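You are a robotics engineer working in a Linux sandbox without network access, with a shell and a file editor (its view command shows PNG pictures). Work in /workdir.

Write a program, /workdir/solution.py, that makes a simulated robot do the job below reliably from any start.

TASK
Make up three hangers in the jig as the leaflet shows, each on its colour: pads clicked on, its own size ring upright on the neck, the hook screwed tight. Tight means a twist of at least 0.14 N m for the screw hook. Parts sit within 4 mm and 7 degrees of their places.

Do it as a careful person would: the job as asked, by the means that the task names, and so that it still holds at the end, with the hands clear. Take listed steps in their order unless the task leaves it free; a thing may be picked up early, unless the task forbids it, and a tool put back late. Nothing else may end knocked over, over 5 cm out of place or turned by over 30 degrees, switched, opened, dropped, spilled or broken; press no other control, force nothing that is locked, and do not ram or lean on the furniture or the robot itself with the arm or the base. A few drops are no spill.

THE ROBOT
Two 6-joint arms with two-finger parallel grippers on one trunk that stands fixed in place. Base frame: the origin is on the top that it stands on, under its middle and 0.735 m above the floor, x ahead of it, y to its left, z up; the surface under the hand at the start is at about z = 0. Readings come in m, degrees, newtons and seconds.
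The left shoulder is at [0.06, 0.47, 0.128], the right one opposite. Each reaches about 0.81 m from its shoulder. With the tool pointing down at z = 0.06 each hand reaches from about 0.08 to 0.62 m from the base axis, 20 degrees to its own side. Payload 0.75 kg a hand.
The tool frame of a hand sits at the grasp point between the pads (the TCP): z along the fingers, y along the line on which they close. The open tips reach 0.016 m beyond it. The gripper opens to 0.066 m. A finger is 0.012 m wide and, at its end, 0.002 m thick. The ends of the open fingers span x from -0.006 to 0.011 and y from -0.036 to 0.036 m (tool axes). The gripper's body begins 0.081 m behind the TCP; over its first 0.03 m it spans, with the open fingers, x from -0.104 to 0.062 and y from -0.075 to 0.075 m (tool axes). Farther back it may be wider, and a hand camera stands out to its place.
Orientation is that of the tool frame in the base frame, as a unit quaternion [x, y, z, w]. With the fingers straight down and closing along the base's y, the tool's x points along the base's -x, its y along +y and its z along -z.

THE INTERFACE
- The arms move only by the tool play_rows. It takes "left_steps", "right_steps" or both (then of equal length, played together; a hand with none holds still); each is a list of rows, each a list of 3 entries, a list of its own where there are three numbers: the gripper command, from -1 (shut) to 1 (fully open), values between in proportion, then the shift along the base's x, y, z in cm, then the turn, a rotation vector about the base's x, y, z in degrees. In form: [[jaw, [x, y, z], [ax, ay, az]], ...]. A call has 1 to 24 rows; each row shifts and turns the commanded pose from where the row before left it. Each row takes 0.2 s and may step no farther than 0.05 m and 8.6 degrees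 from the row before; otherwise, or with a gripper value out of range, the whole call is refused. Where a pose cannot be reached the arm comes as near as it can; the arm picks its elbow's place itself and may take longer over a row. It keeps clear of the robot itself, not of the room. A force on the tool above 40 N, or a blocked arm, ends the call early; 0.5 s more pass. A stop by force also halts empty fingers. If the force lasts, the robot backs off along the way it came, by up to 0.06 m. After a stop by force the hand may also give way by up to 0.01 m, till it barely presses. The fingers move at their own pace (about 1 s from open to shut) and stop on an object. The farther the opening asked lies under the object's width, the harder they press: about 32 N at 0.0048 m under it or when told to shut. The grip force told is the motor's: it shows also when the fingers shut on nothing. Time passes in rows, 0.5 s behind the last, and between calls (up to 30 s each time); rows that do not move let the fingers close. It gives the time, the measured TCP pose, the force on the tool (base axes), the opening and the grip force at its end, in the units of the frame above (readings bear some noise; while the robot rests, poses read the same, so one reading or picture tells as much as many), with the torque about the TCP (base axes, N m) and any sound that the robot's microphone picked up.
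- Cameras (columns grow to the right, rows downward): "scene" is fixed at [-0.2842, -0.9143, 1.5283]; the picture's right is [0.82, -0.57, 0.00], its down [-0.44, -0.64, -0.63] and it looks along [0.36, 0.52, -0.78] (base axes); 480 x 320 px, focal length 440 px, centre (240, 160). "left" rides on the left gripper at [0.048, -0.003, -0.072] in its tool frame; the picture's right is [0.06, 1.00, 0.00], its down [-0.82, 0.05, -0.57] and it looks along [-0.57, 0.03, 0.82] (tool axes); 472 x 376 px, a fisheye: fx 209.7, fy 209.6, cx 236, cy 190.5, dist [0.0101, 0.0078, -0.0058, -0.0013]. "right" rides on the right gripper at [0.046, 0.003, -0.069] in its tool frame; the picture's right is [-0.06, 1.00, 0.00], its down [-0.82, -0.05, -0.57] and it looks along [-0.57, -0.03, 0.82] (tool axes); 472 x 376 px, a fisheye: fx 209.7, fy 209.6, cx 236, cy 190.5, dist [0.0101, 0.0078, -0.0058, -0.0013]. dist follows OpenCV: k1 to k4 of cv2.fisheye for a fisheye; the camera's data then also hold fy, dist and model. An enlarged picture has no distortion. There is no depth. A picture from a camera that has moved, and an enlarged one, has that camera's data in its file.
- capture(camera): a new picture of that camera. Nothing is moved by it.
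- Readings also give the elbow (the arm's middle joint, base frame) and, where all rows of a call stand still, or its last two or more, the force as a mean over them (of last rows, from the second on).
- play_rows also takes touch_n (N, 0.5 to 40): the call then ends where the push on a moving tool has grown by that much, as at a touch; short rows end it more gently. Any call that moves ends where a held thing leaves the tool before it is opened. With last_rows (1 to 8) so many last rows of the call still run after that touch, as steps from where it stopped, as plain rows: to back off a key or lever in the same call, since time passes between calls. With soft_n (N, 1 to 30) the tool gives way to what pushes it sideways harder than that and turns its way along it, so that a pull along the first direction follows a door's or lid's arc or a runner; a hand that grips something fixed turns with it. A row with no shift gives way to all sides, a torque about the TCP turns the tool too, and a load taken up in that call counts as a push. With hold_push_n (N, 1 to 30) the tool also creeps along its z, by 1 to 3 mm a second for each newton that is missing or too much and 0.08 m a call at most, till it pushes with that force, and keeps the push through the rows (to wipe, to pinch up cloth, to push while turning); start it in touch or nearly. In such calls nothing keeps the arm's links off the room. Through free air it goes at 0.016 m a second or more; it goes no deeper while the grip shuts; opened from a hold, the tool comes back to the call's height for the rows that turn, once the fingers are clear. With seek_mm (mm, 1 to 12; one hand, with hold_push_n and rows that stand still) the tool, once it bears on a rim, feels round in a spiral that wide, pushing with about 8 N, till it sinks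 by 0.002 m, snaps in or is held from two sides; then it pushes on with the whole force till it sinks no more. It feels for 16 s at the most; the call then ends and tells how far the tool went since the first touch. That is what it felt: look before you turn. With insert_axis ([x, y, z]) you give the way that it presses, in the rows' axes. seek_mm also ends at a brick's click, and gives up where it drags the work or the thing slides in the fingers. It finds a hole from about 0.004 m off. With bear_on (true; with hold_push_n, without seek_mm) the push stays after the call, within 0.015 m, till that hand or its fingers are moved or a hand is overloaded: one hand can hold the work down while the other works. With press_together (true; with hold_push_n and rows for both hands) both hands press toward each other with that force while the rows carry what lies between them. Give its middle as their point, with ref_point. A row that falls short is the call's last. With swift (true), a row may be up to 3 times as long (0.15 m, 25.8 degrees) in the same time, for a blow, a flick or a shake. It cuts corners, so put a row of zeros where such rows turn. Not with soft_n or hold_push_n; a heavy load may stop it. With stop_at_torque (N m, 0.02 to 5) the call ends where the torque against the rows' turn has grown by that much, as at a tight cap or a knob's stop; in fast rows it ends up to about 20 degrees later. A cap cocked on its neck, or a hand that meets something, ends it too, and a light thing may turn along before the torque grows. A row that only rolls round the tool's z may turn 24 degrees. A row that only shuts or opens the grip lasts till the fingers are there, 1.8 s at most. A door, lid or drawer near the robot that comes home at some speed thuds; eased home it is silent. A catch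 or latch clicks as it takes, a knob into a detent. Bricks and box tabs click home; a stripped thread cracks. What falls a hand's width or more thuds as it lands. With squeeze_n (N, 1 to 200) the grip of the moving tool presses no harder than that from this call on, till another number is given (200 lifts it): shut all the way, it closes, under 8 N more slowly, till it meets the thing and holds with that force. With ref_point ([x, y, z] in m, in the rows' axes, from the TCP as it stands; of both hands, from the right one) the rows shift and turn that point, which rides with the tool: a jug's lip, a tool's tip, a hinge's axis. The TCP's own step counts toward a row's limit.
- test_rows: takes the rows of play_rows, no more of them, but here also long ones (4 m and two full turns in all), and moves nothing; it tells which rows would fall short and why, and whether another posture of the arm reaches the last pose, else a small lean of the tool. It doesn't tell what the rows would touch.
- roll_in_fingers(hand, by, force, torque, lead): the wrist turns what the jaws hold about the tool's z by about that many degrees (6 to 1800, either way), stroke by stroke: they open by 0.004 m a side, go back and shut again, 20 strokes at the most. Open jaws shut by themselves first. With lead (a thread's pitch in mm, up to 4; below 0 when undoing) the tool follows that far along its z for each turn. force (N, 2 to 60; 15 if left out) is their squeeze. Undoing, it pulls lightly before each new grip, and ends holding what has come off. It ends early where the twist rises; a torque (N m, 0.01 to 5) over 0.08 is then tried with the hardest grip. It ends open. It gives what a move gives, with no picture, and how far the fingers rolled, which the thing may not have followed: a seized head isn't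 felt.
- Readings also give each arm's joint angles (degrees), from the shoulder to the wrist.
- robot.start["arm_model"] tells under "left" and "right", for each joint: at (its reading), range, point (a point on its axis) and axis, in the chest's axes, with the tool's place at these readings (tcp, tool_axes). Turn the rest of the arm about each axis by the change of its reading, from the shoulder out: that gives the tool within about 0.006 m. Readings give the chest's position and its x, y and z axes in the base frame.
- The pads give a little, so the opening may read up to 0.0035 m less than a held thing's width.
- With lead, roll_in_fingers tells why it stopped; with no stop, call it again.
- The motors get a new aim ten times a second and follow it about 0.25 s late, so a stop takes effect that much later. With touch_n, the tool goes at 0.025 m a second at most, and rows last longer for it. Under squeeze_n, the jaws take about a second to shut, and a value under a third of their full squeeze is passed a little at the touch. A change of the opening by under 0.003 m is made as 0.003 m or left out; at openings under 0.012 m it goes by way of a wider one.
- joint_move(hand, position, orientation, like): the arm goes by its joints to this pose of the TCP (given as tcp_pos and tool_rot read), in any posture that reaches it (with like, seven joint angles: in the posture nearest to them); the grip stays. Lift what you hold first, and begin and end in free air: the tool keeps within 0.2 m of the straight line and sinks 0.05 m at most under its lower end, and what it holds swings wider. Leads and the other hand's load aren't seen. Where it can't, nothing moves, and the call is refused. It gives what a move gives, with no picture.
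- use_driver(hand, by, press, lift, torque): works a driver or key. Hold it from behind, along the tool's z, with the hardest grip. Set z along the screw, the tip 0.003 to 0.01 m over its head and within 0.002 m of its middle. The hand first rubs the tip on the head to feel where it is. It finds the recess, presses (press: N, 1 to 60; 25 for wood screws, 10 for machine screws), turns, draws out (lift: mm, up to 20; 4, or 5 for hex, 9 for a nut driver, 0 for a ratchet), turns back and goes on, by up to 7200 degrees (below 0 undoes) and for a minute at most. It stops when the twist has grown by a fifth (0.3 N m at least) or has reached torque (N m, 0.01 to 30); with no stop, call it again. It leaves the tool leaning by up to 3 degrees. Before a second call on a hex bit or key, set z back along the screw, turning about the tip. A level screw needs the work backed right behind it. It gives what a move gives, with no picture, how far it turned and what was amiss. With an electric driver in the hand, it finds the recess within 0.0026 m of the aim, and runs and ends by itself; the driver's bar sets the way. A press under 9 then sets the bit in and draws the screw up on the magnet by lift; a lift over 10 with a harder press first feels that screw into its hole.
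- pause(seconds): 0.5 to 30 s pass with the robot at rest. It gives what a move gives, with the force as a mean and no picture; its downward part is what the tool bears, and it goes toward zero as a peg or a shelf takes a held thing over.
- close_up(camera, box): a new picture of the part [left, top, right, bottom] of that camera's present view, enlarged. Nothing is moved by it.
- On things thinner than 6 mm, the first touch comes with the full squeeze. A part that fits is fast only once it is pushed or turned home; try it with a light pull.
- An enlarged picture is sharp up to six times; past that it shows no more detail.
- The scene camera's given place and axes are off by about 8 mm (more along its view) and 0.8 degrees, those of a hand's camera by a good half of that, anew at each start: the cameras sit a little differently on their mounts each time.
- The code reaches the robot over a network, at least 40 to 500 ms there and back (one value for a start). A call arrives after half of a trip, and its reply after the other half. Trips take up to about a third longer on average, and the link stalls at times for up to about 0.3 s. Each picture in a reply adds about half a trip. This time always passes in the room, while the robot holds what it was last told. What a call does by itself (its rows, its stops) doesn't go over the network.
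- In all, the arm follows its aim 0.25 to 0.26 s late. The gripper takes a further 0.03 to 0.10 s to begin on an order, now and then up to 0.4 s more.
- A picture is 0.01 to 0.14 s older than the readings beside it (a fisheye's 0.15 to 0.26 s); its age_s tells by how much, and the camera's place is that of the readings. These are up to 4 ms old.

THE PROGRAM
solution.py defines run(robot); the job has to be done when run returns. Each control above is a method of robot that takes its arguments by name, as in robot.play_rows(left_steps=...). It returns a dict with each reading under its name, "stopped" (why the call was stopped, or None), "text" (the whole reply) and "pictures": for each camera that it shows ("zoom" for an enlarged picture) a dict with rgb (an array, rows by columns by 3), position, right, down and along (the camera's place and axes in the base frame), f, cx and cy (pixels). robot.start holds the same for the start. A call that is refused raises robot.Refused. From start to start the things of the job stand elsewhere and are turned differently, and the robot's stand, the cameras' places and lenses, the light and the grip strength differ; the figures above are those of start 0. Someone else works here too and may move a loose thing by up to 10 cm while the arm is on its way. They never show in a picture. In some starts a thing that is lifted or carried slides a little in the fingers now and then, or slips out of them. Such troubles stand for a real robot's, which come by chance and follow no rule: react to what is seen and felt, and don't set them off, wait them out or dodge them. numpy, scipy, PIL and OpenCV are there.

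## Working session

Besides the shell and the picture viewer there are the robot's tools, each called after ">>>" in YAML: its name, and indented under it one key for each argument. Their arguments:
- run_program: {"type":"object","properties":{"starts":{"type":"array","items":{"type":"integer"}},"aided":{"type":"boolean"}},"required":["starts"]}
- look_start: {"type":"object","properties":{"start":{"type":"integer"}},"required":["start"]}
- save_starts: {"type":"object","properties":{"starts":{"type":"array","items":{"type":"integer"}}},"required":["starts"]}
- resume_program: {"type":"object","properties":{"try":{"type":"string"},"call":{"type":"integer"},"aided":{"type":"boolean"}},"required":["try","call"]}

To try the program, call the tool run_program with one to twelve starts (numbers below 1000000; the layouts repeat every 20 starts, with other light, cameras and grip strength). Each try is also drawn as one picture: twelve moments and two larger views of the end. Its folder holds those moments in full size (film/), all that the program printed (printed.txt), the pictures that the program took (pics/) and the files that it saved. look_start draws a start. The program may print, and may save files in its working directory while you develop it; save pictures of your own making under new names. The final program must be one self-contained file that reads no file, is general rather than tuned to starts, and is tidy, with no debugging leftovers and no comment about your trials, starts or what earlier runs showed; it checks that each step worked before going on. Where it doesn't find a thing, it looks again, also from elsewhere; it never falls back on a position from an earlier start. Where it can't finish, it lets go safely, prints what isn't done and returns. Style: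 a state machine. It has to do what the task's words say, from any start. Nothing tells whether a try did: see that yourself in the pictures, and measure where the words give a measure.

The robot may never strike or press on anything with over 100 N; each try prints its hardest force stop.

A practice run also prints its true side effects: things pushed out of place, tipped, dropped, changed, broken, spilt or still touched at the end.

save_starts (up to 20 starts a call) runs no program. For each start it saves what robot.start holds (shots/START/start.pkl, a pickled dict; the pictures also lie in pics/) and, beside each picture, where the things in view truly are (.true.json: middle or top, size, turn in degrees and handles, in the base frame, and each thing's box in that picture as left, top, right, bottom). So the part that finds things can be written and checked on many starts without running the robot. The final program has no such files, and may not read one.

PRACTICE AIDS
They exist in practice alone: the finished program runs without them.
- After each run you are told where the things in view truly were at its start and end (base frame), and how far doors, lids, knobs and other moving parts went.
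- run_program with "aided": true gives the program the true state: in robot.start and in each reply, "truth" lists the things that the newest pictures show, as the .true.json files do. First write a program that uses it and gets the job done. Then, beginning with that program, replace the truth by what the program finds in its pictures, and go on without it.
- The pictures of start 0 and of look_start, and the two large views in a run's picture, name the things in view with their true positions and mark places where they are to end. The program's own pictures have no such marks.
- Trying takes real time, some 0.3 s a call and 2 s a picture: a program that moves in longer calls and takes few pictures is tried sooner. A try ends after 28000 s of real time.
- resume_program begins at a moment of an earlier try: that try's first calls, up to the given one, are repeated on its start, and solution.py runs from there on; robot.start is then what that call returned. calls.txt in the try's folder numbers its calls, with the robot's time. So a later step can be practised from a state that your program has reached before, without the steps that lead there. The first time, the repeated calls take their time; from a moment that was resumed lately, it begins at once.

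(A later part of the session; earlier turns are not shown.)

```bash
cd /workdir && cat $(ls -d runs/*_start110 | tail -1)/out.txt $(ls -d runs/*_start116 | tail -1)/out.txt; cp old/final_b.py solution.py
```

```text
start left [0.4364, 0.0788, 0.1372] [-0.7, -0.4, 5.7] 0.0181 [([0.452, 0.091, 0.075], 90.0, 1), ([0.453, 0.091, 0.157], 86.0, 1)]
press left [0.4378, 0.0784, 0.137] [-0.7, 0.1, 8.0] 0.0181 [([0.452, 0.091, 0.075], 90.0, 2), ([0.454, 0.091, 0.157], 86.0, 1)]
in left [0.4395, 0.0802, 0.1361] [1.6, -2.7, 9.0] 0.0181 [([0.454, 0.091, 0.075], 90.0, 4), ([0.459, 0.091, 0.157], 74.0, 1)]
back left [0.438, 0.0773, 0.137] [-2.0, 3.6, 9.4] 0.0181 [([0.451, 0.091, 0.075], 90.0, 1), ([0.453, 0.091, 0.157], 96.0, 1)]
start right [0.443, -0.0124, 0.1378] [0.9, 1.6, 6.5] 0.0182 [([0.451, -0.009, 0.075], -90.0, 1), ([0.453, -0.009, 0.156], 87.0, 1)]
press right [0.4446, -0.0125, 0.1376] [0.9, 0.4, 9.1] 0.0182 [([0.452, -0.009, 0.075], -90.0, 2), ([0.455, -0.009, 0.156], 87.0, 2)]
in right [0.4406, -0.0104, 0.1365] [-2.4, -7.5, 7.5] 0.0182 [([0.451, -0.009, 0.075], -90.0, 0), ([0.451, -0.009, 0.156], 75.0, 0)]
back right [0.4462, -0.0138, 0.1384] [1.8, 2.8, 9.9] 0.0182 [([0.452, -0.009, 0.075], -90.0, 3), ([0.456, -0.009, 0.156], 97.0, 3)]
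```

```bash
cd /workdir && cat > dev/probe4.sh <<'G'
# probe4.sh X : from the end of a dip: ease the grip, pinch, press, turn in, turn back, report the yaw at the thread's start
cat > /workdir/solution.py <<E
import numpy as np
from scipy.spatial.transform import Rotation as R
def run(robot):
    f=open('out.txt','w')
    side='right' if robot.start['right_grip_width']<0.022 else 'left'
    def show(t,r):
        th=robot.capture(camera='scene').get('truth',[]); th=th['things'] if isinstance(th,dict) else th
        print(t,side,r[side+'_tcp_pos'],r[side+'_ft_force'],r[side+'_grip_width'],[(x['centre'],x['yaw'],x['tilt']) for x in th if x['name'].endswith((' hook',' hanger')) and abs(x['centre'][0]-$1)<.02 and x['centre'][2]>.06],file=f,flush=True)
    J=lambda w:2*w/0.066-1
    jaw=J(0.0129)
    z=[jaw,[0,0,0],[0,0,0]]
    play=lambda rows,**k:robot.play_rows(**{side+'_steps':rows},**k)
    r=play([z]); show('start',r)
    for w in (0.025,0,0.0129): r=play([[J(w),[0,0,0],[0,0,0]]]*2); show('grip',r)
    r=play([[jaw,[0,0,-.3],[0,0,0]]]+[z]); show('press',r)
    for name,step,n in (('in',-2,5),('back',4,6)):
        tip=R.from_quat(r[side+'_tool_rot']).apply([0.0035,0,0.011])
        r=play([[jaw,[0,0,0],[0,0,step]]]*n+[z],ref_point=tip.tolist()); show(name,r)
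E
G
bash dev/probe4.sh 0.45
```

```text
(no output)
```

>>> resume_program:
  try: "078_start110"
  call: 623
  aided: true

```text
start 110: the program ran to its end; ended at 760 s after 14 calls; force stops 0; side effects: hanger red hook is still touched; hanger blue ring is still touched; picture: runs/085_start110/film.png
truly, at the start (base frame, m): yellow hanger middle [0.351, 0.39, 0.055], turned 178.0 degrees; yellow size ring middle [0.496, -0.308, 0.019], turned -71.0 degrees; red hanger middle [0.356, 0.515, 0.051], turned 156.0 degrees; red size ring middle [0.313, -0.221, 0.019], turned 145.0 degrees; blue hanger middle [0.37, 0.305, 0.055], turned 0.0 degrees; blue size ring middle [0.362, -0.252, 0.019], turned 89.0 degrees; screw hook middle [0.193, -0.22, 0.013], turned -118.0 degrees; shoulder pad middle [0.221, -0.347, 0.017], turned -24.0 degrees; shoulder pad middle [0.21, 0.055, 0.022], turned 8.0 degrees; screw hook middle [0.352, -0.335, 0.013], turned 6.0 degrees; shoulder pad middle [0.521, 0.006, 0.022], turned -71.0 degrees; shoulder pad middle [0.209, -0.038, 0.022], turned -144.0 degrees; screw hook middle [0.296, -0.128, 0.018], turned -51.0 degrees; shoulder pad middle [0.468, -0.103, 0.022], turned -163.0 degrees; shoulder pad middle [0.241, -0.143, 0.022], turned -87.0 degrees; hanger jig middle [0.37, 0.09, 0.027], turned -90.0 degrees
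truly, at the end (base frame, m): yellow hanger middle [0.291, 0.09, 0.075], turned 90.0 degrees; red hanger middle [0.371, 0.091, 0.075], turned 90.0 degrees; red size ring middle [0.371, 0.092, 0.111], turned -140.0 degrees; blue hanger middle [0.451, 0.091, 0.075], turned 90.0 degrees; blue size ring middle [0.45, 0.091, 0.111], turned -166.0 degrees; screw hook middle [0.193, -0.219, 0.013], turned -118.0 degrees; shoulder pad middle [0.291, -0.024, 0.059], turned 90.0 degrees; shoulder pad middle [0.451, 0.205, 0.059], turned 90.0 degrees; screw hook middle [0.451, 0.091, 0.156], turned 99.0 degrees; shoulder pad middle [0.291, 0.204, 0.059], turned 90.0 degrees; shoulder pad middle [0.371, 0.205, 0.059], turned 90.0 degrees; screw hook middle [0.294, -0.126, 0.018], turned -52.0 degrees; shoulder pad middle [0.371, -0.023, 0.059], turned -90.0 degrees; shoulder pad middle [0.451, -0.023, 0.059], turned 90.0 degrees; hanger jig middle [0.371, 0.09, 0.027], turned -90.0 degrees; black work board middle [0.37, 0.09, 0.013], turned -90.0 degrees
```

>>> resume_program:
  try: "078_start116"
  call: 611
  aided: true

```text
start 116: the program ran to its end; ended at 756 s after 14 calls; force stops 0; side effects: hanger blue ring is still touched; hanger blue hook is still touched; picture: runs/086_start116/film.png
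truly, at the start (base frame, m): yellow hanger middle [0.441, 0.26, 0.055], turned 180.0 degrees; yellow size ring middle [0.391, -0.386, 0.019], turned -37.0 degrees; red hanger middle [0.336, 0.354, 0.055], turned 178.0 degrees; red size ring middle [0.225, -0.186, 0.019], turned 55.0 degrees; blue hanger middle [0.37, 0.205, 0.055], turned 0.0 degrees; blue size ring middle [0.546, -0.44, 0.008], turned -26.0 degrees; screw hook middle [0.517, -0.16, 0.016], turned 110.0 degrees; shoulder pad middle [0.196, -0.133, 0.019], turned -166.0 degrees; shoulder pad middle [0.259, -0.31, 0.022], turned -72.0 degrees; screw hook middle [0.522, -0.279, 0.016], turned 149.0 degrees; shoulder pad middle [0.425, -0.279, 0.022], turned 101.0 degrees; shoulder pad middle [0.193, -0.251, 0.017], turned -67.0 degrees; screw hook middle [0.322, -0.205, 0.018], turned 53.0 degrees; shoulder pad middle [0.215, -0.444, 0.017], turned -93.0 degrees; shoulder pad middle [0.292, -0.438, 0.019], turned -128.0 degrees; hanger jig middle [0.37, -0.01, 0.027], turned -90.0 degrees
truly, at the end (base frame, m): yellow hanger middle [0.291, -0.009, 0.075], turned 90.0 degrees; yellow size ring middle [0.292, -0.009, 0.111], turned 143.0 degrees; red hanger middle [0.371, -0.01, 0.075], turned -90.0 degrees; red size ring middle [0.371, -0.009, 0.111], turned -64.0 degrees; blue hanger middle [0.452, -0.009, 0.075], turned -90.0 degrees; blue size ring middle [0.452, -0.008, 0.111], turned 81.0 degrees; screw hook middle [0.517, -0.16, 0.016], turned 110.0 degrees; shoulder pad middle [0.371, 0.104, 0.059], turned 90.0 degrees; shoulder pad middle [0.451, -0.123, 0.059], turned 90.0 degrees; screw hook middle [0.522, -0.279, 0.016], turned 148.0 degrees; shoulder pad middle [0.451, 0.105,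 0.059], turned -90.0 degrees; shoulder pad middle [0.371, -0.124, 0.059], turned 90.0 degrees; screw hook middle [0.453, -0.009, 0.156], turned 101.0 degrees; shoulder pad middle [0.291, -0.123, 0.059], turned 90.0 degrees; shoulder pad middle [0.291, 0.105, 0.059], turned 90.0 degrees; hanger jig middle [0.371, -0.01, 0.027], turned -90.0 degrees
```

```bash
cd /workdir && cat $(ls -d runs/*_start110 | tail -1)/out.txt $(ls -d runs/*_start116 | tail -1)/out.txt; cp old/final_b.py solution.py
```

```text
start left [0.4363, 0.0788, 0.1372] [-0.5, -0.4, 5.9] 0.0181 [([0.452, 0.091, 0.075], 90.0, 1), ([0.453, 0.091, 0.157], 86.0, 1)]
grip left [0.4361, 0.0783, 0.137] [-0.4, 0.1, 6.9] 0.0251 [([0.451, 0.091, 0.075], 90.0, 0), ([0.451, 0.091, 0.156], 86.0, 0)]
grip left [0.4364, 0.0788, 0.1369] [-0.7, 1.3, 5.6] 0.0181 [([0.451, 0.091, 0.075], 90.0, 0), ([0.451, 0.091, 0.156], 86.0, 0)]
grip left [0.4364, 0.0788, 0.1369] [-0.2, 1.0, 5.9] 0.0181 [([0.451, 0.091, 0.075], 90.0, 0), ([0.451, 0.091, 0.156], 86.0, 0)]
press left [0.4366, 0.0788, 0.1369] [-0.5, -1.1, 8.2] 0.0181 [([0.451, 0.091, 0.075], 90.0, 0), ([0.451, 0.091, 0.156], 86.0, 0)]
in left [0.4381, 0.0799, 0.1365] [0.5, -2.9, 8.6] 0.0181 [([0.452, 0.091, 0.075], 90.0, 2), ([0.455, 0.091, 0.156], 77.0, 2)]
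back left [0.4383, 0.0775, 0.1375] [0.4, 3.6, 6.2] 0.0181 [([0.451, 0.091, 0.075], 90.0, 0), ([0.451, 0.091, 0.156], 99.0, 0)]
start right [0.4431, -0.0124, 0.1378] [0.6, 2.0, 5.7] 0.0182 [([0.451, -0.009, 0.075], -90.0, 1), ([0.453, -0.009, 0.156], 87.0, 1)]
grip right [0.4407, -0.0118, 0.1352] [-0.3, 1.0, 2.1] 0.0252 [([0.45, -0.009, 0.075], -90.0, 0), ([0.45, -0.009, 0.156], 87.0, 0)]
grip right [0.4422, -0.0129, 0.1344] [0.0, -0.3, 4.7] 0.0182 [([0.451, -0.009, 0.075], -90.0, 0), ([0.451, -0.009, 0.156], 87.0, 0)]
grip right [0.4422, -0.0129, 0.1344] [-0.6, -0.2, 4.5] 0.0182 [([0.451, -0.009, 0.075], -90.0, 0), ([0.451, -0.009, 0.156], 87.0, 0)]
press right [0.4426, -0.0129, 0.1343] [1.0, 1.9, 5.4] 0.0182 [([0.451, -0.009, 0.075], -90.0, 0), ([0.452, -0.009, 0.156], 87.0, 0)]
in right [0.4386, -0.0115, 0.1334] [-2.7, -6.6, 3.4] 0.0182 [([0.45, -0.009, 0.075], -90.0, 2), ([0.447, -0.009, 0.156], 78.0, 2)]
back right [0.4444, -0.0144, 0.1352] [3.9, 4.0, 8.2] 0.0179 [([0.452, -0.009, 0.075], -90.0, 1), ([0.453, -0.009, 0.156], 101.0, 1)]
```

```bash
cd /workdir; ls; wc -l src/*; cat dev/stub.sh; cat dev/catch.sh; cat dev/probe4.sh
```

```text
dev
old
pics
runs
shots
solution.py
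src
start0
view
      0 src/__pycache__
    207 src/a_geometry.py
    216 src/b_vision.py
     77 src/c_models.py
     99 src/d_parts.py
    209 src/e_kinematics.py
    387 src/f_arm.py
     90 src/g_setup.py
    101 src/h_kinds.py
    327 src/i_find.py
    149 src/j_plan.py
    715 src/k_job.py
   2577 total
#!/bin/bash
cat > /workdir/solution.py <<'E'
import sys; sys.path.insert(0,'/workdir/dev')
from harness import *
def run(robot): go(robot,stop=lambda job,name:job.troubles>=10 or job.link.robot.n>2400)
E
#!/bin/bash
# catch.sh RUN_START CALL X : stub that inserts and screws one hook from an insert checkpoint
cat > /workdir/solution.py <<F
import sys; sys.path.insert(0,'/workdir/dev')
from harness import *
def run(robot):
    spy(robot,lambda x:x['name'].endswith((' hook',' hanger')) and abs(x['centre'][0]-$3)<0.02 and x['centre'][2]>0.06 and abs(x['centre'][1])<.2,$2+${4:-30})
    go(robot,ck=('$1',$2),state='insert',stop=lambda job,name:name not in ('insert','check','screw'))
F
# probe4.sh X : from the end of a dip: ease the grip, pinch, press, turn in, turn back, report the yaw at the thread's start
cat > /workdir/solution.py <<E
import numpy as np
from scipy.spatial.transform import Rotation as R
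def run(robot):
    f=open('out.txt','w')
    side='right' if robot.start['right_grip_width']<0.022 else 'left'
    def show(t,r):
        th=robot.capture(camera='scene').get('truth',[]); th=th['things'] if isinstance(th,dict) else th
        print(t,side,r[side+'_tcp_pos'],r[side+'_ft_force'],r[side+'_grip_width'],[(x['centre'],x['yaw'],x['tilt']) for x in th if x['name'].endswith((' hook',' hanger')) and abs(x['centre'][0]-$1)<.02 and x['centre'][2]>.06],file=f,flush=True)
    J=lambda w:2*w/0.066-1
    jaw=J(0.0129)
    z=[jaw,[0,0,0],[0,0,0]]
    play=lambda rows,**k:robot.play_rows(**{side+'_steps':rows},**k)
    r=play([z]); show('start',r)
    for w in (0.025,0,0.0129): r=play([[J(w),[0,0,0],[0,0,0]]]*2); show('grip',r)
    r=play([[jaw,[0,0,-.3],[0,0,0]]]+[z]); show('press',r)
    for name,step,n in (('in',-2,5),('back',4,6)):
        tip=R.from_quat(r[side+'_tool_rot']).apply([0.0035,0,0.011])
        r=play([[jaw,[0,0,0],[0,0,step]]]*n+[z],ref_point=tip.tolist()); show(name,r)
Ewc: src/__pycache__: Is a directory
```

```bash
cd /workdir; cat src/k_job.py | head -520
```

```text
from j_plan import *  # DEV


# ---------------------------------------------------------------------------------------------
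# The job
# ---------------------------------------------------------------------------------------------

NAMES = {YELLOW: "yellow", RED: "red", BLUE: "blue"}
THREAD_DEPTH, THREAD_PITCH = 6 * MM, 1 * MM
TWIST = 0.32
PATIENCE = 14
SURVEY_SPOTS = [(0, 330), (0, 200), (-110, -60), (110, -60), (110, -220), (-110, -220), (-110, -380), (110, -380),
                (-170, 90), (120, 90), (-130, 440), (110, 440), (-230, -150), (-200, 260)]

# Heights over a seat, in mm: where the way in starts, where it aims, and under which the part has entered.
ENTRIES = {"hanger": (18, -2.5, 5), "pad": (15, 0.5, 5), "ring": (24, 8.5, 12.5), "hook": (26, 3.5, 9.6)}

# How a hanger can stand in the jig: upright, fallen against a rail, or with one end up on its stop.
# Each stance is a pose on the seat, the doubt of that pose, and how much better it has to fit than upright does.
SNUG, SLACK = np.array([(0.8, 0.5, 0.1, 0.3, 0.05, 0.2), (4, 2.5, 0.7, 2.5, 0.3, 1.2)]) * (MM, MM, MM, 1, 1, 1)
SEATED = [(np.eye(4), SNUG, 0), *((spin(X * lean), SNUG, 0.08) for lean in (-7.5, 7.5))]
END_UP = [(pose(np.array([7 * end, 0, 6]) * MM, turn(Y * -2.45 * end)), SLACK, 0.1) for end in (-1, 1)]
OUT_OF_SIGHT = pose(-Z)


class Seat:
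    """Where one part belongs. holder is the seat of the hanger that carries it.

    fast tells that the part is clicked on or screwed tight; doubted, that a hanger needs a good look.
    """

    def __init__(self, name, kind, colour, offset, holder=None):
        self.name, self.kind, self.colour, self.offset = name, kind, colour, offset
        self.holder = holder or self
        self.part = None
        self.fast = self.done = self.doubted = False
        self.setbacks = self.presses = 0

    @property
    def home(self):
        """Where the seat is meant to be."""
        return self.offset if self.holder is self else self.holder.offset @ self.offset

    @property
    def place(self):
        """Where the seat is, as its hanger stands."""
        return self.offset if self.holder is self else self.holder.part.place @ self.offset

    def misfit(self, place):
        """How far, and by how many degrees, a part at that pose is off the seat."""
        if self.kind in (RING_KIND, HOOK_KIND):
            return norm((place - self.place)[:3, 3]), angle(place[:3, 2], self.place[:3, 2])
        return min((gap(self.place @ twin, place) for twin in self.kind.twins), key=lambda off: off[1])

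    def takes(self, place, distance, degrees):
        return np.less(self.misfit(place), (distance, degrees)).all()

    def nearest(self, place):
        """The right pose on the seat that is turned the least from this one."""
        return min(self.place @ self.kind.twins, key=lambda twin: gap(twin, place)[1])

    def perches(self, place):
        """The ways in which a part that was left about there may have come to sit."""
        if self.kind is HOOK_KIND:
            cocked = [about(put(place, -Z * STUB * MM), turn(turn(Z * way) @ X * 22)) for way in range(0, 360, 60)]
            return ([place @ spin(Z * yaw) for yaw in range(0, 360, 20)]
                    + [tilt @ place @ twin for tilt in cocked for twin in self.kind.twins])
        return [place] + [lifted(place, 5 * MM) @ about(self.kind.middle, turn(way * 16)) for way in (X, -X, Y, -Y)]


def make_seats():
    seats = []
    for colour, k in PATCHES.items():
        name = f"{NAMES[colour]} hanger"
        hanger = Seat(name, HANGER_KIND, colour, pose(np.array([k * PITCH, 0, PLATE_TOP]) * MM, turn(Z * 90)))
        seats += [hanger, Seat(f"ring of the {name}", RING_KIND, colour, pose(Z * COLLAR_TOP * MM), hanger),
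                  Seat(f"hook of the {name}", HOOK_KIND, ANY, pose(Z * NECK_TOP * MM), hanger)]
        seats += [Seat(f"{'left' if end > 0 else 'right'} pad of the {name}", PAD_KIND, ANY,
                       pose(np.array([end * PEG_AT, 0, ARM_TOP - CHANNEL_TOP]) * MM), hanger) for end in (-1, 1)]
    return seats


class Job:
    """The state machine. Each state is a method that returns the next one, or raises Trouble."""

    def __init__(self, robot):
        self.link = Link(robot)
        self.arms = [Arm(self.link, side) for side in SHOULDERS]
        self.seats = make_seats()
        self.holders = [seat for seat in self.seats if seat.holder is seat]
        self.scene = self.arm = self.seat = self.move = self.held = self.lost_at = self.paused = None
        self.troubles = self.surveys = 0
        self.inspected = False

    def run(self, state):
        while state:
            try:
                state = state()
            except Trouble as trouble:
                print(f"{state.__name__}: {trouble}")
                self.troubles += 1
                if self.arm:
                    self.arm.note_mishap()
                if self.seat:
                    self.seat.setbacks += 1
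                    self.seat.holder.doubted = True
                state = None if state == self.finish else self.recover if self.troubles < 40 else self.finish
        undone = [seat.name for seat in self.seats if not seat.done]
        print("Not done: " + ", ".join(undone) if undone else "All three hangers are made up.")

    # Things that several states do

    def room(self, *without):
        """What is in the way, with an allowance for parts that are yet to be found."""
        room = self.scene.room(*without)
        if any(kind is HANGER_KIND for kind, _ in self.scene.missing()):
            room.heights = np.maximum(room.heights, 0.11)
        return room

    def use(self, arm):
        """Parks the arm that is at work, if it is the other one."""
        if self.arm not in (arm, None):
            self.arm.travel(self.room(), park(self.arm))
        self.arm = arm

    def watch(self, spot, distance, slant=0, side=None):
        """Brings the handier camera to bear on a spot. Tells whether either could be."""
        room = self.room()
        options = [(*arm.viewpoint(room, spot, distance, slant, side), arm) for arm in self.arms]
        cost, joints, arm = min(options, key=lambda option: option[0] + (option[2] is not self.arm))
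        if np.isfinite(cost):
            self.use(arm)
            arm.travel(room, joints)
            arm.grip(WIDE)
        return np.isfinite(cost)

    def overview(self):
        return self.arm.overview(self.scene.items())

    def close_view(self, part):
        return self.arm.look(None if part.kind is HANGER_KIND else put(part.place, part.kind.hull))

    def forget(self, part):
        self.scene.parts.remove(part)
        self.lost_at = part.centre
        for seat in self.seats:
            if seat.part is part:
                seat.part, seat.done = None, False
                self.stow_riders(seat)

    def loose(self):
        return [part for part in self.scene.parts if not any(seat.part is part for seat in self.seats)]

    def riders(self, holder):
        """The seats on a hanger that have their parts."""
        return [seat for seat in self.seats if seat.holder is holder is not seat and seat.part]

    def stow_riders(self, holder):
        """What sits on a hanger leaves the jig with it, and is checked anew when that is back."""
        for seat in self.riders(holder):
            seat.part.place, seat.done = OUT_OF_SIGHT, False

    def place_hanger(self, holder, place):
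        motion = place @ inv(holder.part.place)
        for seat in [holder, *self.riders(holder)]:
            seat.part.place = tidy(motion @ seat.part.place)

    def follow_hanger(self, holder, views, stances=SEATED):
        """Fits a hanger in the jig, with the pads that are fast on it. Returns how much of it was seen."""
        hanger, best = holder.part, None
        pads = [seat for seat in self.riders(holder) if seat.kind is PAD_KIND and seat.fast]
        shapes = [(hanger.shape, np.eye(4)), *((PAD, seat.offset) for seat in pads)]
        others = self.scene.items(hanger, *(seat.part for seat in pads))
        for way, spread, handicap in stances:
            fit = Fit(views, shapes, holder.nearest(hanger.place) @ way, spread, (14, 7, 4, 3), others)
            fit.rank = fit.share - handicap
            if best is None or fit.rank > best.rank:
                best = fit
            if best.rank > 0.88:
                break
        if best.count < 30:
            return 0.0
        holder.doubted |= best.share < 0.62
        if best.share > 0.5:
            self.place_hanger(holder, best.pivot)
        return best.share

    def is_holding(self):
        return self.arm.width > 1 * MM and abs(self.arm.width - self.move.width) < 4.5 * MM

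    def feel_grip(self):
        if not self.is_holding():
            raise Trouble(f"the {self.move.part.kind.name} is not in the fingers")

    def look_in_hand(self):
        """Notes how the part sits in the fingers, between which it may have slid. Returns the fit."""
        part = self.move.part
        self.feel_grip()
        part.place = expected = self.arm.tool @ self.held
        view = self.close_view(part)
        axes = view.tool[:3, :3]
        fit = self.scene.match(view, part, [expected], np.array([2, 0.7, 2]) * MM, (3, 5, 3), 3 * MM, axes=axes)
        if fit.score < part.kind.least_share + 0.2:
            slid = [about(put(view.tool, TIP), turn(axes[:, 1] * tilt)) @ expected for tilt in range(-30, 31, 10)]
            wider = self.scene.match(view, part, slid, np.array([5, 1, 5]) * MM, (5, 8, 5), 7 * MM, axes=axes)
            doubt = 0.05 + gap(wider.place, expected)[1] / 300 + 0.1 * (part.kind is HOOK_KIND)
            fit = wider if wider.good and wider.score - doubt > fit.score else fit
        part.place = fit.place if fit.good else expected
        self.held = inv(view.tool) @ part.place
        return fit

    def tool_for(self, goal):
        """The tool pose that brings the part to a goal, as it now sits in the fingers."""
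        tool = goal @ inv(self.held)
        if not self.arm.limbs_clear(self.scene.ground, self.arm.kinematics.joints(backed(tool, APPROACH)), 0.03):
            raise Trouble(f"the {self.move.part.kind.name} has tipped too far in the fingers")
        return tool

    def let_go(self):
        arm = self.arm
        arm.grip(min(arm.width + 0.012, WIDE))
        self.held = None
        arm.slide(backed(arm.tool, APPROACH))

    # States: getting to know the place

    def calibrate(self):
        for arm in self.arms:
            calibrate_camera(arm)
        for arm in self.arms:
            calibrate_joints(arm)
            arm.follow([park(arm)])
        self.scene = Scene(self.arms)
        return self.survey

    def survey(self):
        """Looks over the table, again and again from other places, till no part is missing."""
        spots = [np.array([x, y, BOARD_TOP]) * MM for x, y in SURVEY_SPOTS]
        if self.lost_at is not None:
            self.search_seats()
            spots = sorted([self.lost_at * (X + Y) + Z * BOARD_TOP * MM, *spots],
                           key=lambda spot: norm(spot - self.lost_at))
        self.surveys += 1
        for distance, slant, offset in ((0.28, 0, 0), (0.24, 24, 0.08), (0.3, 30, -0.08)):
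            for spot in spots:
                if not self.scene.missing():
                    return self.choose
                spot = spot + turn(Z * 55 * self.surveys) @ X * offset
                on_jig = self.lost_at is not None and abs(spot[1]) < 0.25
                if self.watch(spot, distance, slant):
                    self.scene.search(self.arm, spot, (14 * MM, 42 * MM) if on_jig else (14 * MM,))
        return self.choose

    def search_seats(self):
        """A part that was lost near its seat may have come to rest on it."""
        for seat in self.seats:
            if (seat.holder is not seat and seat.holder.part and not seat.part
                    and self.scene.lacks(seat.kind, seat.colour) and norm(seat.place[:3, 3] - self.lost_at) < 0.07
                    and self.watch(put(seat.place, seat.kind.middle), 0.22, 36)):
                self.follow_hanger(seat.holder, [self.overview()])
                places = [place for height in (3, 15) for place in seat.perches(lifted(seat.place, height * MM))]
                part = self.scene.examine(self.arm, seat.kind, seat.colour, places)
                if part and part.top_known and seat.takes(part.place, 9 * MM, 10):
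                    seat.part, seat.fast = part, seat.kind is RING_KIND

    def make_room(self):
        """Moves aside the small parts that would be hard to get at once the jig is full."""
        full = Room([(seat.kind.shapes[seat.colour], seat.home) for seat in self.seats], self.scene.ground)
        for part in self.loose():
            if part.chances_to_shift and (ease(self.arms, full, part)
                                          > ease(self.arms, self.scene.room(part), part) + 2 * REGRIP):
                part.chances_to_shift -= 1
                self.move = plan_move(self.arms, self.scene, [part])
                if self.move:
                    return self.approach
            part.chances_to_shift = 0
        return self.choose

    def read_ring(self):
        """Reads the lettering of a ring, which tells its top from its bottom."""
        ring = self.move.part
        standing = abs(ring.place[2, 2]) > 0.6
        for side in (None, 0, 120, 240, 60, 180, 300):
            if self.watch(ring.centre, 0.18, 48 if standing else 0 if side is None else 24, side):
                self.overview()
                view = self.close_view(ring)
                if not self.scene.confirm(view, ring):
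                    self.forget(ring)
                    return self.survey
                self.scene.read_top(view, ring)
                if ring.top_known:
                    return self.choose
        ring.top_known = True
        return self.choose

    def choose(self):
        """Takes the next step of the leaflet: hangers, then pads, then rings, then hooks."""
        if any(part.chances_to_shift for part in self.loose()):
            return self.make_room
        if self.paused:
            return self.resume
        for holder in self.holders:
            if holder.part and holder.doubted and holder.setbacks < PATIENCE:
                self.seat = holder
                return self.review
        seats = [seat for seat in self.seats
                 if not seat.done and seat.setbacks < PATIENCE and (seat.holder is seat or seat.holder.part)]
        if not seats:
            return self.inspect
        self.seat = seat = min(seats, key=lambda seat: (KINDS.index(seat.kind), -round(seat.place[1, 3], 1),
                                                        -seat.place[0, 3]))
        if seat.part:
            return self.check
        parts = [part for part in self.loose() if part.kind is seat.kind and part.colour == seat.colour]
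        if not parts:
            seat.setbacks += 4
            return self.survey
        goals = seat.place[None]
        if seat.kind is HOOK_KIND:
            yaws = range(0, 180, 180 if seat.setbacks < PATIENCE / 2 else 15)
            goals = np.array([lifted(seat.place, THREAD_DEPTH) @ spin(Z * yaw) for yaw in yaws])
        self.move = plan_move(self.arms, self.scene, parts, goals) or self.clearing(parts)
        seat.setbacks += 0.5
        return self.approach if self.move.part.top_known else self.read_ring

    def clearing(self, parts):
        """A move that takes a loose part, or else a hanger, away from those that cannot be got at."""
        for other in self.loose():
            if other not in parts and min(norm(other.centre - part.centre) for part in parts) < 0.09:
                move = plan_move(self.arms, self.scene, [other])
                if move:
                    return move
        lifts = [(plan_lift(self.arms, self.scene, holder.part, [seat.part for seat in self.riders(holder)], part),
                  holder) for holder in self.holders if holder.part for part in parts]
        if not any(np.isfinite(move.cost) for move, _ in lifts):
            self.forget(parts[0])
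            raise Trouble(f"there is no way to fetch the {self.seat.name}")
        self.seat.setbacks += 1
        move, self.seat = min(lifts, key=lambda lift: lift[0].cost)
        self.seat.part, self.seat.done = None, False
        return move

    # States: fetching a part

    def approach(self):
        move, part, arm = self.move, self.move.part, self.move.arm
        self.use(arm)
        arm.opening = min(move.width + 0.014, WIDE)
        arm.travel(self.room(), arm.kinematics.joints(backed(part.place @ move.grip, APPROACH + 5 * MM)))
        expected, view = part.place, self.overview()
        if not self.scene.confirm(view if part.kind is HANGER_KIND else self.close_view(part), part):
            arm.note_mishap()
            self.forget(part)
            return self.survey
        room, tool = self.scene.room(part), lifted(part.place @ move.grip, 1.5 * MM)
        if gap(expected, part.place)[0] > 8 * MM or np.isinf(strain(arm, room, tool, move.width)):
            return self.choose
        if not room.admits(tool, arm.opening, 2 * MM, 0):
            arm.grip(move.width + 7 * MM)
        return self.grasp

    def grasp(self):
        move, part, arm = self.move, self.move.part, self.arm
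        move.origin, tool = part.place, part.place @ move.grip
        if not (arm.slide(backed(tool, 0.012)) and arm.slide(tool, 0.004)):
            raise Trouble("the fingers ran into something")
        arm.pinch()
        self.feel_grip()
        held = inv(arm.tool) @ part.place
        self.held = pose(-Y * (held @ move.grip)[1, 3]) @ held
        if part.kind is HANGER_KIND and move.final:
            self.stow_riders(self.seat)
        arm.slide(lifted(arm.tool, APPROACH))
        if self.look_in_hand().score < part.kind.least_share - 0.2 and self.troubles < 12:
            self.lay_down()
            self.forget(part)
            raise Trouble(f"the {part.kind.name} does not hang as it was taken")
        return self.hold_aside if move.frees else self.carry

    def hold_aside(self):
        """Keeps a hanger up out of the way, and leaves the table to the other hand."""
        move, hanger, arm = self.move, self.move.part, self.arm
        room, spot = self.scene.room(hanger), arm.kinematics.tool(park(arm))[:3, 3]
        postures = arm.kinematics.joints(np.array([pose(spot, turn(Z * yaw) @ arm.tool[:3, :3])
                                                   for yaw in range(0, 360, 15)]))
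        merits = leeway(postures).clip(None, 15) - np.abs(postures - arm.joints).max(1) / 20
        arm.travel(room, postures[np.argmax(merits)], put(self.held, hanger.kind.points))
        self.feel_grip()
        hanger.place = arm.tool @ self.held
        self.paused = self.arms, self.seat, move, self.held
        self.arms, self.arm, self.held = [other for other in self.arms if other is not arm], None, None
        move.frees.chances_to_shift = 2
        return self.choose

    def resume(self):
        """Goes on with the hanger that was held aside."""
        self.use(self.paused[2].arm)
        self.arms, self.seat, self.move, self.held = self.paused
        self.paused = None
        self.feel_grip()
        return self.carry

    def carry(self):
        """Brings the part over its goal, and looks at both."""
        move, part, arm = self.move, self.move.part, self.arm
        room = self.scene.room(part)
        goals = move.goal @ part.kind.twins
        costs = strain(arm, room, lifted(goals, 3 * MM) @ inv(self.held), move.width)
        if np.isinf(costs.min()):
            raise Trouble("the grip does not suit the goal")
        move.goal = goals[np.argmin(costs)]
        arm.travel(room, arm.kinematics.joints(lifted(move.goal, 0.03) @ inv(self.held)),
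                   put(self.held, part.kind.points))
        return self.insert if move.final else self.put_down

    def put_down(self):
        part, goal, arm = self.move.part, self.move.goal, self.arm
        self.look_in_hand()
        tool = self.tool_for(goal)
        arm.slide(lifted(tool, 0.012))
        arm.slide(lifted(tool, -1 * MM), 0.004)
        self.feel_grip()
        part.place = part.kind.settled(goal, self.scene.ground) if aslant(goal) else goal
        self.let_go()
        return self.choose

    # States: fitting it

    def sight_seat(self):
        """Looks at the seat and at the part in the hand. Returns the tool pose that joins them."""
        seat, part = self.seat, self.move.part
        part.place = self.arm.tool @ self.held
        view = self.overview()
        close = self.look_in_hand().view
        if seat.holder is not seat:
            self.follow_hanger(seat.holder, [view, close])
        yaw = heading((inv(seat.place) @ self.move.goal)[:3, 0])
        return self.tool_for(seat.place @ spin(Z * yaw))

    def insert(self):
        """Dips the part towards its seat, each time a little elsewhere, till it enters."""
        seat, part, arm = self.seat, self.move.part, self.arm
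        start, aim, entered = np.multiply(ENTRIES[part.kind.name], MM)
        self.link.sounds.clear()
        blocked = 0
        for attempt in range(24):
            home, axis = self.sight_seat(), seat.place[:3, 2]
            offset = turn(Z * 137.5 * attempt) @ X * 0.55 * MM * math.sqrt(max(attempt - 1, 0))
            hover = pose(offset + axis * start) @ home
            arm.slide(hover)
            if self.height_over_seat() > start + 4 * MM:
                blocked += 1
            else:
                arm.slide(pose(offset + axis * aim - arm.drift(hover)) @ home, 0.004)
                if self.link.heard("snap") or self.has_sunk_to(entered):
                    break
            arm.slide(pose(axis * (start + 8 * MM)) @ home)
            arm.anchor()
            if blocked > 2 + attempt / 2:
                raise Trouble(f"something is in the way of the {seat.name}")
        else:
            raise Trouble(f"the {part.kind.name} does not enter")
        if part.kind is RING_KIND:
            arm.slide(pose(axis * 1.5 * MM) @ home, 0.004)
        elif part.kind is PAD_KIND:
            arm.shift(-axis * 5 * MM)
            arm.play([arm.neutral])
        elif part.kind is HOOK_KIND:
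            self.start_thread()
        yaw = heading((inv(seat.place) @ part.place)[:3, 0])
        part.place = seat.place @ pose(Z * THREAD_DEPTH * (part.kind is HOOK_KIND), turn(Z * yaw))
        seat.part, seat.fast = part, part.kind in (HANGER_KIND, RING_KIND) or self.link.heard("snap")
        for rider in self.riders(seat):
            rider.part.place = rider.place
        self.let_go()
        return self.check

    def height_over_seat(self):
        self.feel_grip()
        return put(inv(self.seat.place) @ self.arm.tool, self.held[:3, 3])[2]

    def has_sunk_to(self, height):
        """Whether the hand is low enough, and the part has not just slid or tipped between the fingers."""
        if self.height_over_seat() > height:
            return False
        self.look_in_hand()
        part = self.move.part
        return self.height_over_seat() < height and self.seat.takes(part.place, 2 * height, part.kind.slack + 4)

    def start_thread(self):
        """Turns a hook a little way in under pressure: at the very start of its thread a touch can free it again."""
        part, arm = self.move.part, self.arm
        room = self.scene.room(part)
        for degrees in (13, 8):
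            motion = about(put(arm.tool, self.held[:3, 3]), turn(Z * -degrees))
            if np.isfinite(strain(arm, room, lifted(motion @ arm.tool, 3 * MM), self.move.width)):
                arm.swivel(motion)
                part.place = arm.tool @ self.held
                return

    def sight_part(self):
        """Finds the part on its seat, from where the arm is or else from other places.

        One view tells distance poorly, so a fast part that seems to be off is looked at from other sides too.
        """
        seat, part = self.seat, self.seat.part
        expected, found = inv(seat.place) @ part.place, False
        for side in (None, 180, 120, 240, 0):
            if side is not None and not self.watch(part.centre, 0.22, 48 if part.kind is HOOK_KIND else 24, side):
                continue
            seen = self.follow_hanger(seat.holder, [self.overview()])
            if part.kind is HANGER_KIND:
                seat.doubted |= seen < 0.7
                return True
            if self.scene.match(self.close_view(part), part, seat.perches(seat.place @ expected), 2 * MM, (2, 2, 8),
                                5 * MM, favour=0.08 * (part.kind is HOOK_KIND)).good:
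                found = True
                if not seat.fast or seat.takes(part.place, 3.5 * MM, part.kind.slack):
                    break
        return found
```

```bash
cd /workdir; sed -n 520,720p src/k_job.py
```

```text
        return found

    def check(self):
        """Sees how the part sits, and what is left to do about it."""
        seat, part = self.seat, self.seat.part
        seen = self.sight_part() and seat.misfit(part.place)[0] < (16 if part.kind is HOOK_KIND else 10) * MM
        if not (seen or seat.fast and part.kind in (PAD_KIND, HOOK_KIND)):
            self.forget(part)
            raise Trouble(f"the {seat.name} is not where it was put")
        if not seat.holder.takes(seat.holder.part.place, 3.5 * MM, 3.5) and seat.setbacks < PATIENCE - 3:
            seat.setbacks += 0.5
            seat.holder.doubted = True
            return self.choose
        if not seat.fast and part.kind is HOOK_KIND and seat.takes(part.place, 10 * MM, 10):
            return self.screw
        if not seat.takes(part.place, 3.5 * MM + MM * (not seat.fast), part.kind.slack):
            distance, degrees = seat.misfit(part.place)
            if part.kind is RING_KIND or not seat.fast:
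                seat.part = None
            raise Trouble(f"the {seat.name} is off by {distance / MM:.1f} mm and {degrees:.0f} degrees")
        if not seat.fast:
            return self.press
        seat.done = True
        return self.choose

    def press(self):
        """Presses a pad home with the shut fingertips."""
        seat, pad = self.seat, self.seat.part
        room = self.room()
        top = put(seat.place, Z * (PAD_TOP + 5) * MM)
        tools = np.array([pose(top, pointing(yaw, lean)) @ pose(-TIP)
                          for yaw in range(0, 360, 15) for lean in (0, 8, 16, 24)])
        tools = lifted(tools, 4 * MM)
        costs = np.array([strain(arm, room, tools, 0) + (arm is not self.arm) for arm in self.arms])
        costs += np.array([np.abs(arm.kinematics.joints(tools) - arm.joints).max(1) / 300 for arm in self.arms])
        if np.isinf(costs.min()):
            raise Trouble("the pad is out of reach")
        arm, tool = np.unravel_index(np.argmin(costs), costs.shape)
        arm, tool = self.arms[arm], tools[tool]
        self.use(arm)
        arm.travel(room, arm.kinematics.joints(lifted(tool, 0.025)))
        arm.grip(0.003)
        arm.slide(tool, 0.006)
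        self.link.sounds.clear()
        idle = arm.reading("ft_force")[2]
        for _ in range(20):
            if not arm.shift(-Z * 6 * MM) or self.link.heard("snap"):
                break
            push, astray = arm.reading("ft_force")[2] - idle, put(arm.tool, TIP) - top
            if push > 36 or push > 15 and (astray[2] > 3 * MM or norm(astray[:2]) > 9 * MM):
                break
        seat.fast = self.link.heard("snap")
        arm.slide(lifted(tool, 0.035))
        arm.grip(0.045)
        if not seat.fast:
            seat.presses += 1
            if seat.presses % 2 == 0:
                seat.part = None
            raise Trouble("the pad did not click")
        pad.place = seat.nearest(pad.place)
        return self.check

    def screw(self):
        """Turns a hook by its loop, half a turn at a time, till the twist has risen."""
        seat, hook = self.seat, self.seat.part
        room = self.scene.room(hook)
        arm = min(self.arms, key=lambda arm: crown(arm, room, hook)[0] + 8 * (arm is not self.arm))
        self.use(arm)
        arm.opening = 0.025
        yaw, height = heading((inv(seat.place) @ hook.place)[:3, 0]), put(inv(seat.place), hook.place[:3, 3])[2]
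        for stroke in range(17):
            hook.place = seat.place @ pose(Z * max(height, 0), turn(Z * yaw))
            if seat.fast:
                seat.holder.doubted = True
                return self.choose
            tool = crown(arm, room, hook)[1]
            if tool is None:
                raise Trouble("the hook is out of reach")
            if stroke == 0:
                arm.travel(self.room(), arm.kinematics.joints(lifted(tool, 0.03)))
                self.follow_hanger(seat.holder, [self.overview()])
            arm.follow([arm.kinematics.joints(lifted(tool, 0.025))])
            arm.slide(tool, 0.006)
            arm.grip(0.005)
            before = arm.joints[5]
            seat.fast = arm.twist(min(188, JOINT_HIGH[5] - before), TWIST, 8 * MM)
            turned = arm.joints[5] - before - 8
            across = heading(inv(seat.place)[:3, :3] @ arm.tool[:3, 1]) + 90 + 5
            turned -= wrap(across - (yaw - turned), 180)
            yaw, height = yaw - turned, height - THREAD_PITCH * turned / 360
            arm.grip(0.025)
            arm.slide(lifted(arm.tool, 0.025))
            arm.anchor()
        raise Trouble("the hook does not get tight")

    def review(self):
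        """Takes a good look at how a hanger stands, from more places the less the first shows."""
        holder, views, seen = self.seat, [], 0
        for slant, side in ((44, 180), (0, None), (36, 120), (36, 240)):
            if seen < 0.78 - 0.04 * len(views) and self.watch(put(holder.place, Z * 0.06), 0.24, slant, side):
                views.append(self.overview())
                seen = self.follow_hanger(holder, views, SEATED + END_UP)
        if seen <= 0.5:
            self.forget(holder.part)
            raise Trouble(f"the {holder.name} is not in the jig")
        holder.done = holder.takes(holder.part.place, 3.5 * MM, 3.5)
        holder.doubted, holder.setbacks = not holder.done, 0 if holder.done else holder.setbacks + 1
        return self.straighten if 0 < holder.setbacks < PATIENCE else self.choose

    def straighten(self):
        """Takes a hanger that is askew in the jig by its arch, brings it over its slot and sets it down."""
        holder, hanger = self.seat, self.seat.part
        upright = holder.nearest(hanger.place)
        costs = grip_costs(self.arms, self.scene.room(hanger), HANGER_KIND, np.array([upright, hanger.place])).sum(0)
        costs += HANGER_KIND.costs + [[arm is not self.arm] for arm in self.arms]
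        if np.isinf(costs.min()):
            raise Trouble("the hanger cannot be got at")
        arm, grip = np.unravel_index(np.argmin(costs), costs.shape)
        arm, grip = self.arms[arm], HANGER_KIND.grips[grip]
        self.use(arm)
        arm.opening = 0.026
        arm.travel(self.room(), arm.kinematics.joints(backed(hanger.place @ grip, APPROACH)))
        self.overview()
        arm.slide(hanger.place @ grip, 0.006)
        arm.pinch()
        askew = inv(upright) @ hanger.place
        arm.slide(upright @ pose(Z * (askew[2, 3] + MM), turn(Y * turn_of(askew)[1])) @ grip, 0.002)
        arm.slide(lifted(upright @ grip, -2 * MM), 0.002)
        self.place_hanger(holder, upright)
        self.let_go()
        return self.review

    # States: mishaps, and the end

    def recover(self):
        """Frees the hand. What it holds is set down; what it has lost is looked for."""
        if self.scene is None:
            return self.calibrate if self.troubles < 3 else self.finish
        arm = self.arm
        if arm is None:
            return self.choose
        if self.held is not None and self.is_holding():
            return self.unload
        if self.held is not None:
            self.move.part.place = arm.tool @ self.held
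            self.forget(self.move.part)
            self.held = None
        arm.grip(min(max(arm.opening, arm.width + 0.012), WIDE))
        arm.withdraw(self.room())
        return self.survey if self.scene.missing() and self.lost_at is not None else self.choose

    def unload(self):
        """Finds the part in the hand a place to rest; failing that, lowers it where it is."""
        move, part, arm = self.move, self.move.part, self.arm
        room = self.scene.room(part)
        arm.withdraw(room)
        rests = np.array([*rest_places(room, self.scene.ground, part.kind, len(REST_SPOTS)), move.origin])
        costs = strain(arm, room, lifted(rests[:, None] @ part.kind.twins, 3 * MM) @ inv(self.held), move.width)
        costs[-1] += 2 * REGRIP
        if np.isfinite(costs).any() and move.unloadings < 2:
            move.unloadings += 1
            move.goal, move.final = rests[np.argmin(costs.min(1))], False
            return self.carry
        self.lay_down()
        self.forget(part)
        return self.survey

    def lay_down(self):
        arm, part = self.arm, self.move.part
        drop = self.scene.room(part).headroom(arm.tool, put(self.held, part.kind.points), 0)
        arm.follow(arm.line(arm.tool, lifted(arm.tool, -float(drop))), touch_n=12)
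        part.place = arm.tool @ self.held
        self.let_go()

    def inspect(self):
        """Looks once more at every hanger, as work on one can disturb another."""
        if self.inspected:
            return self.finish
        self.inspected = True
        for holder in self.holders:
            holder.doubted = True
        return self.choose

    def finish(self):
        if self.paused:
            self.resume()
        if self.held is not None:
            self.lay_down()
        if self.arm:
            self.arm.withdraw(self.room())
            self.use(None)


def run(robot):
    job = Job(robot)
    job.run(job.calibrate)
```

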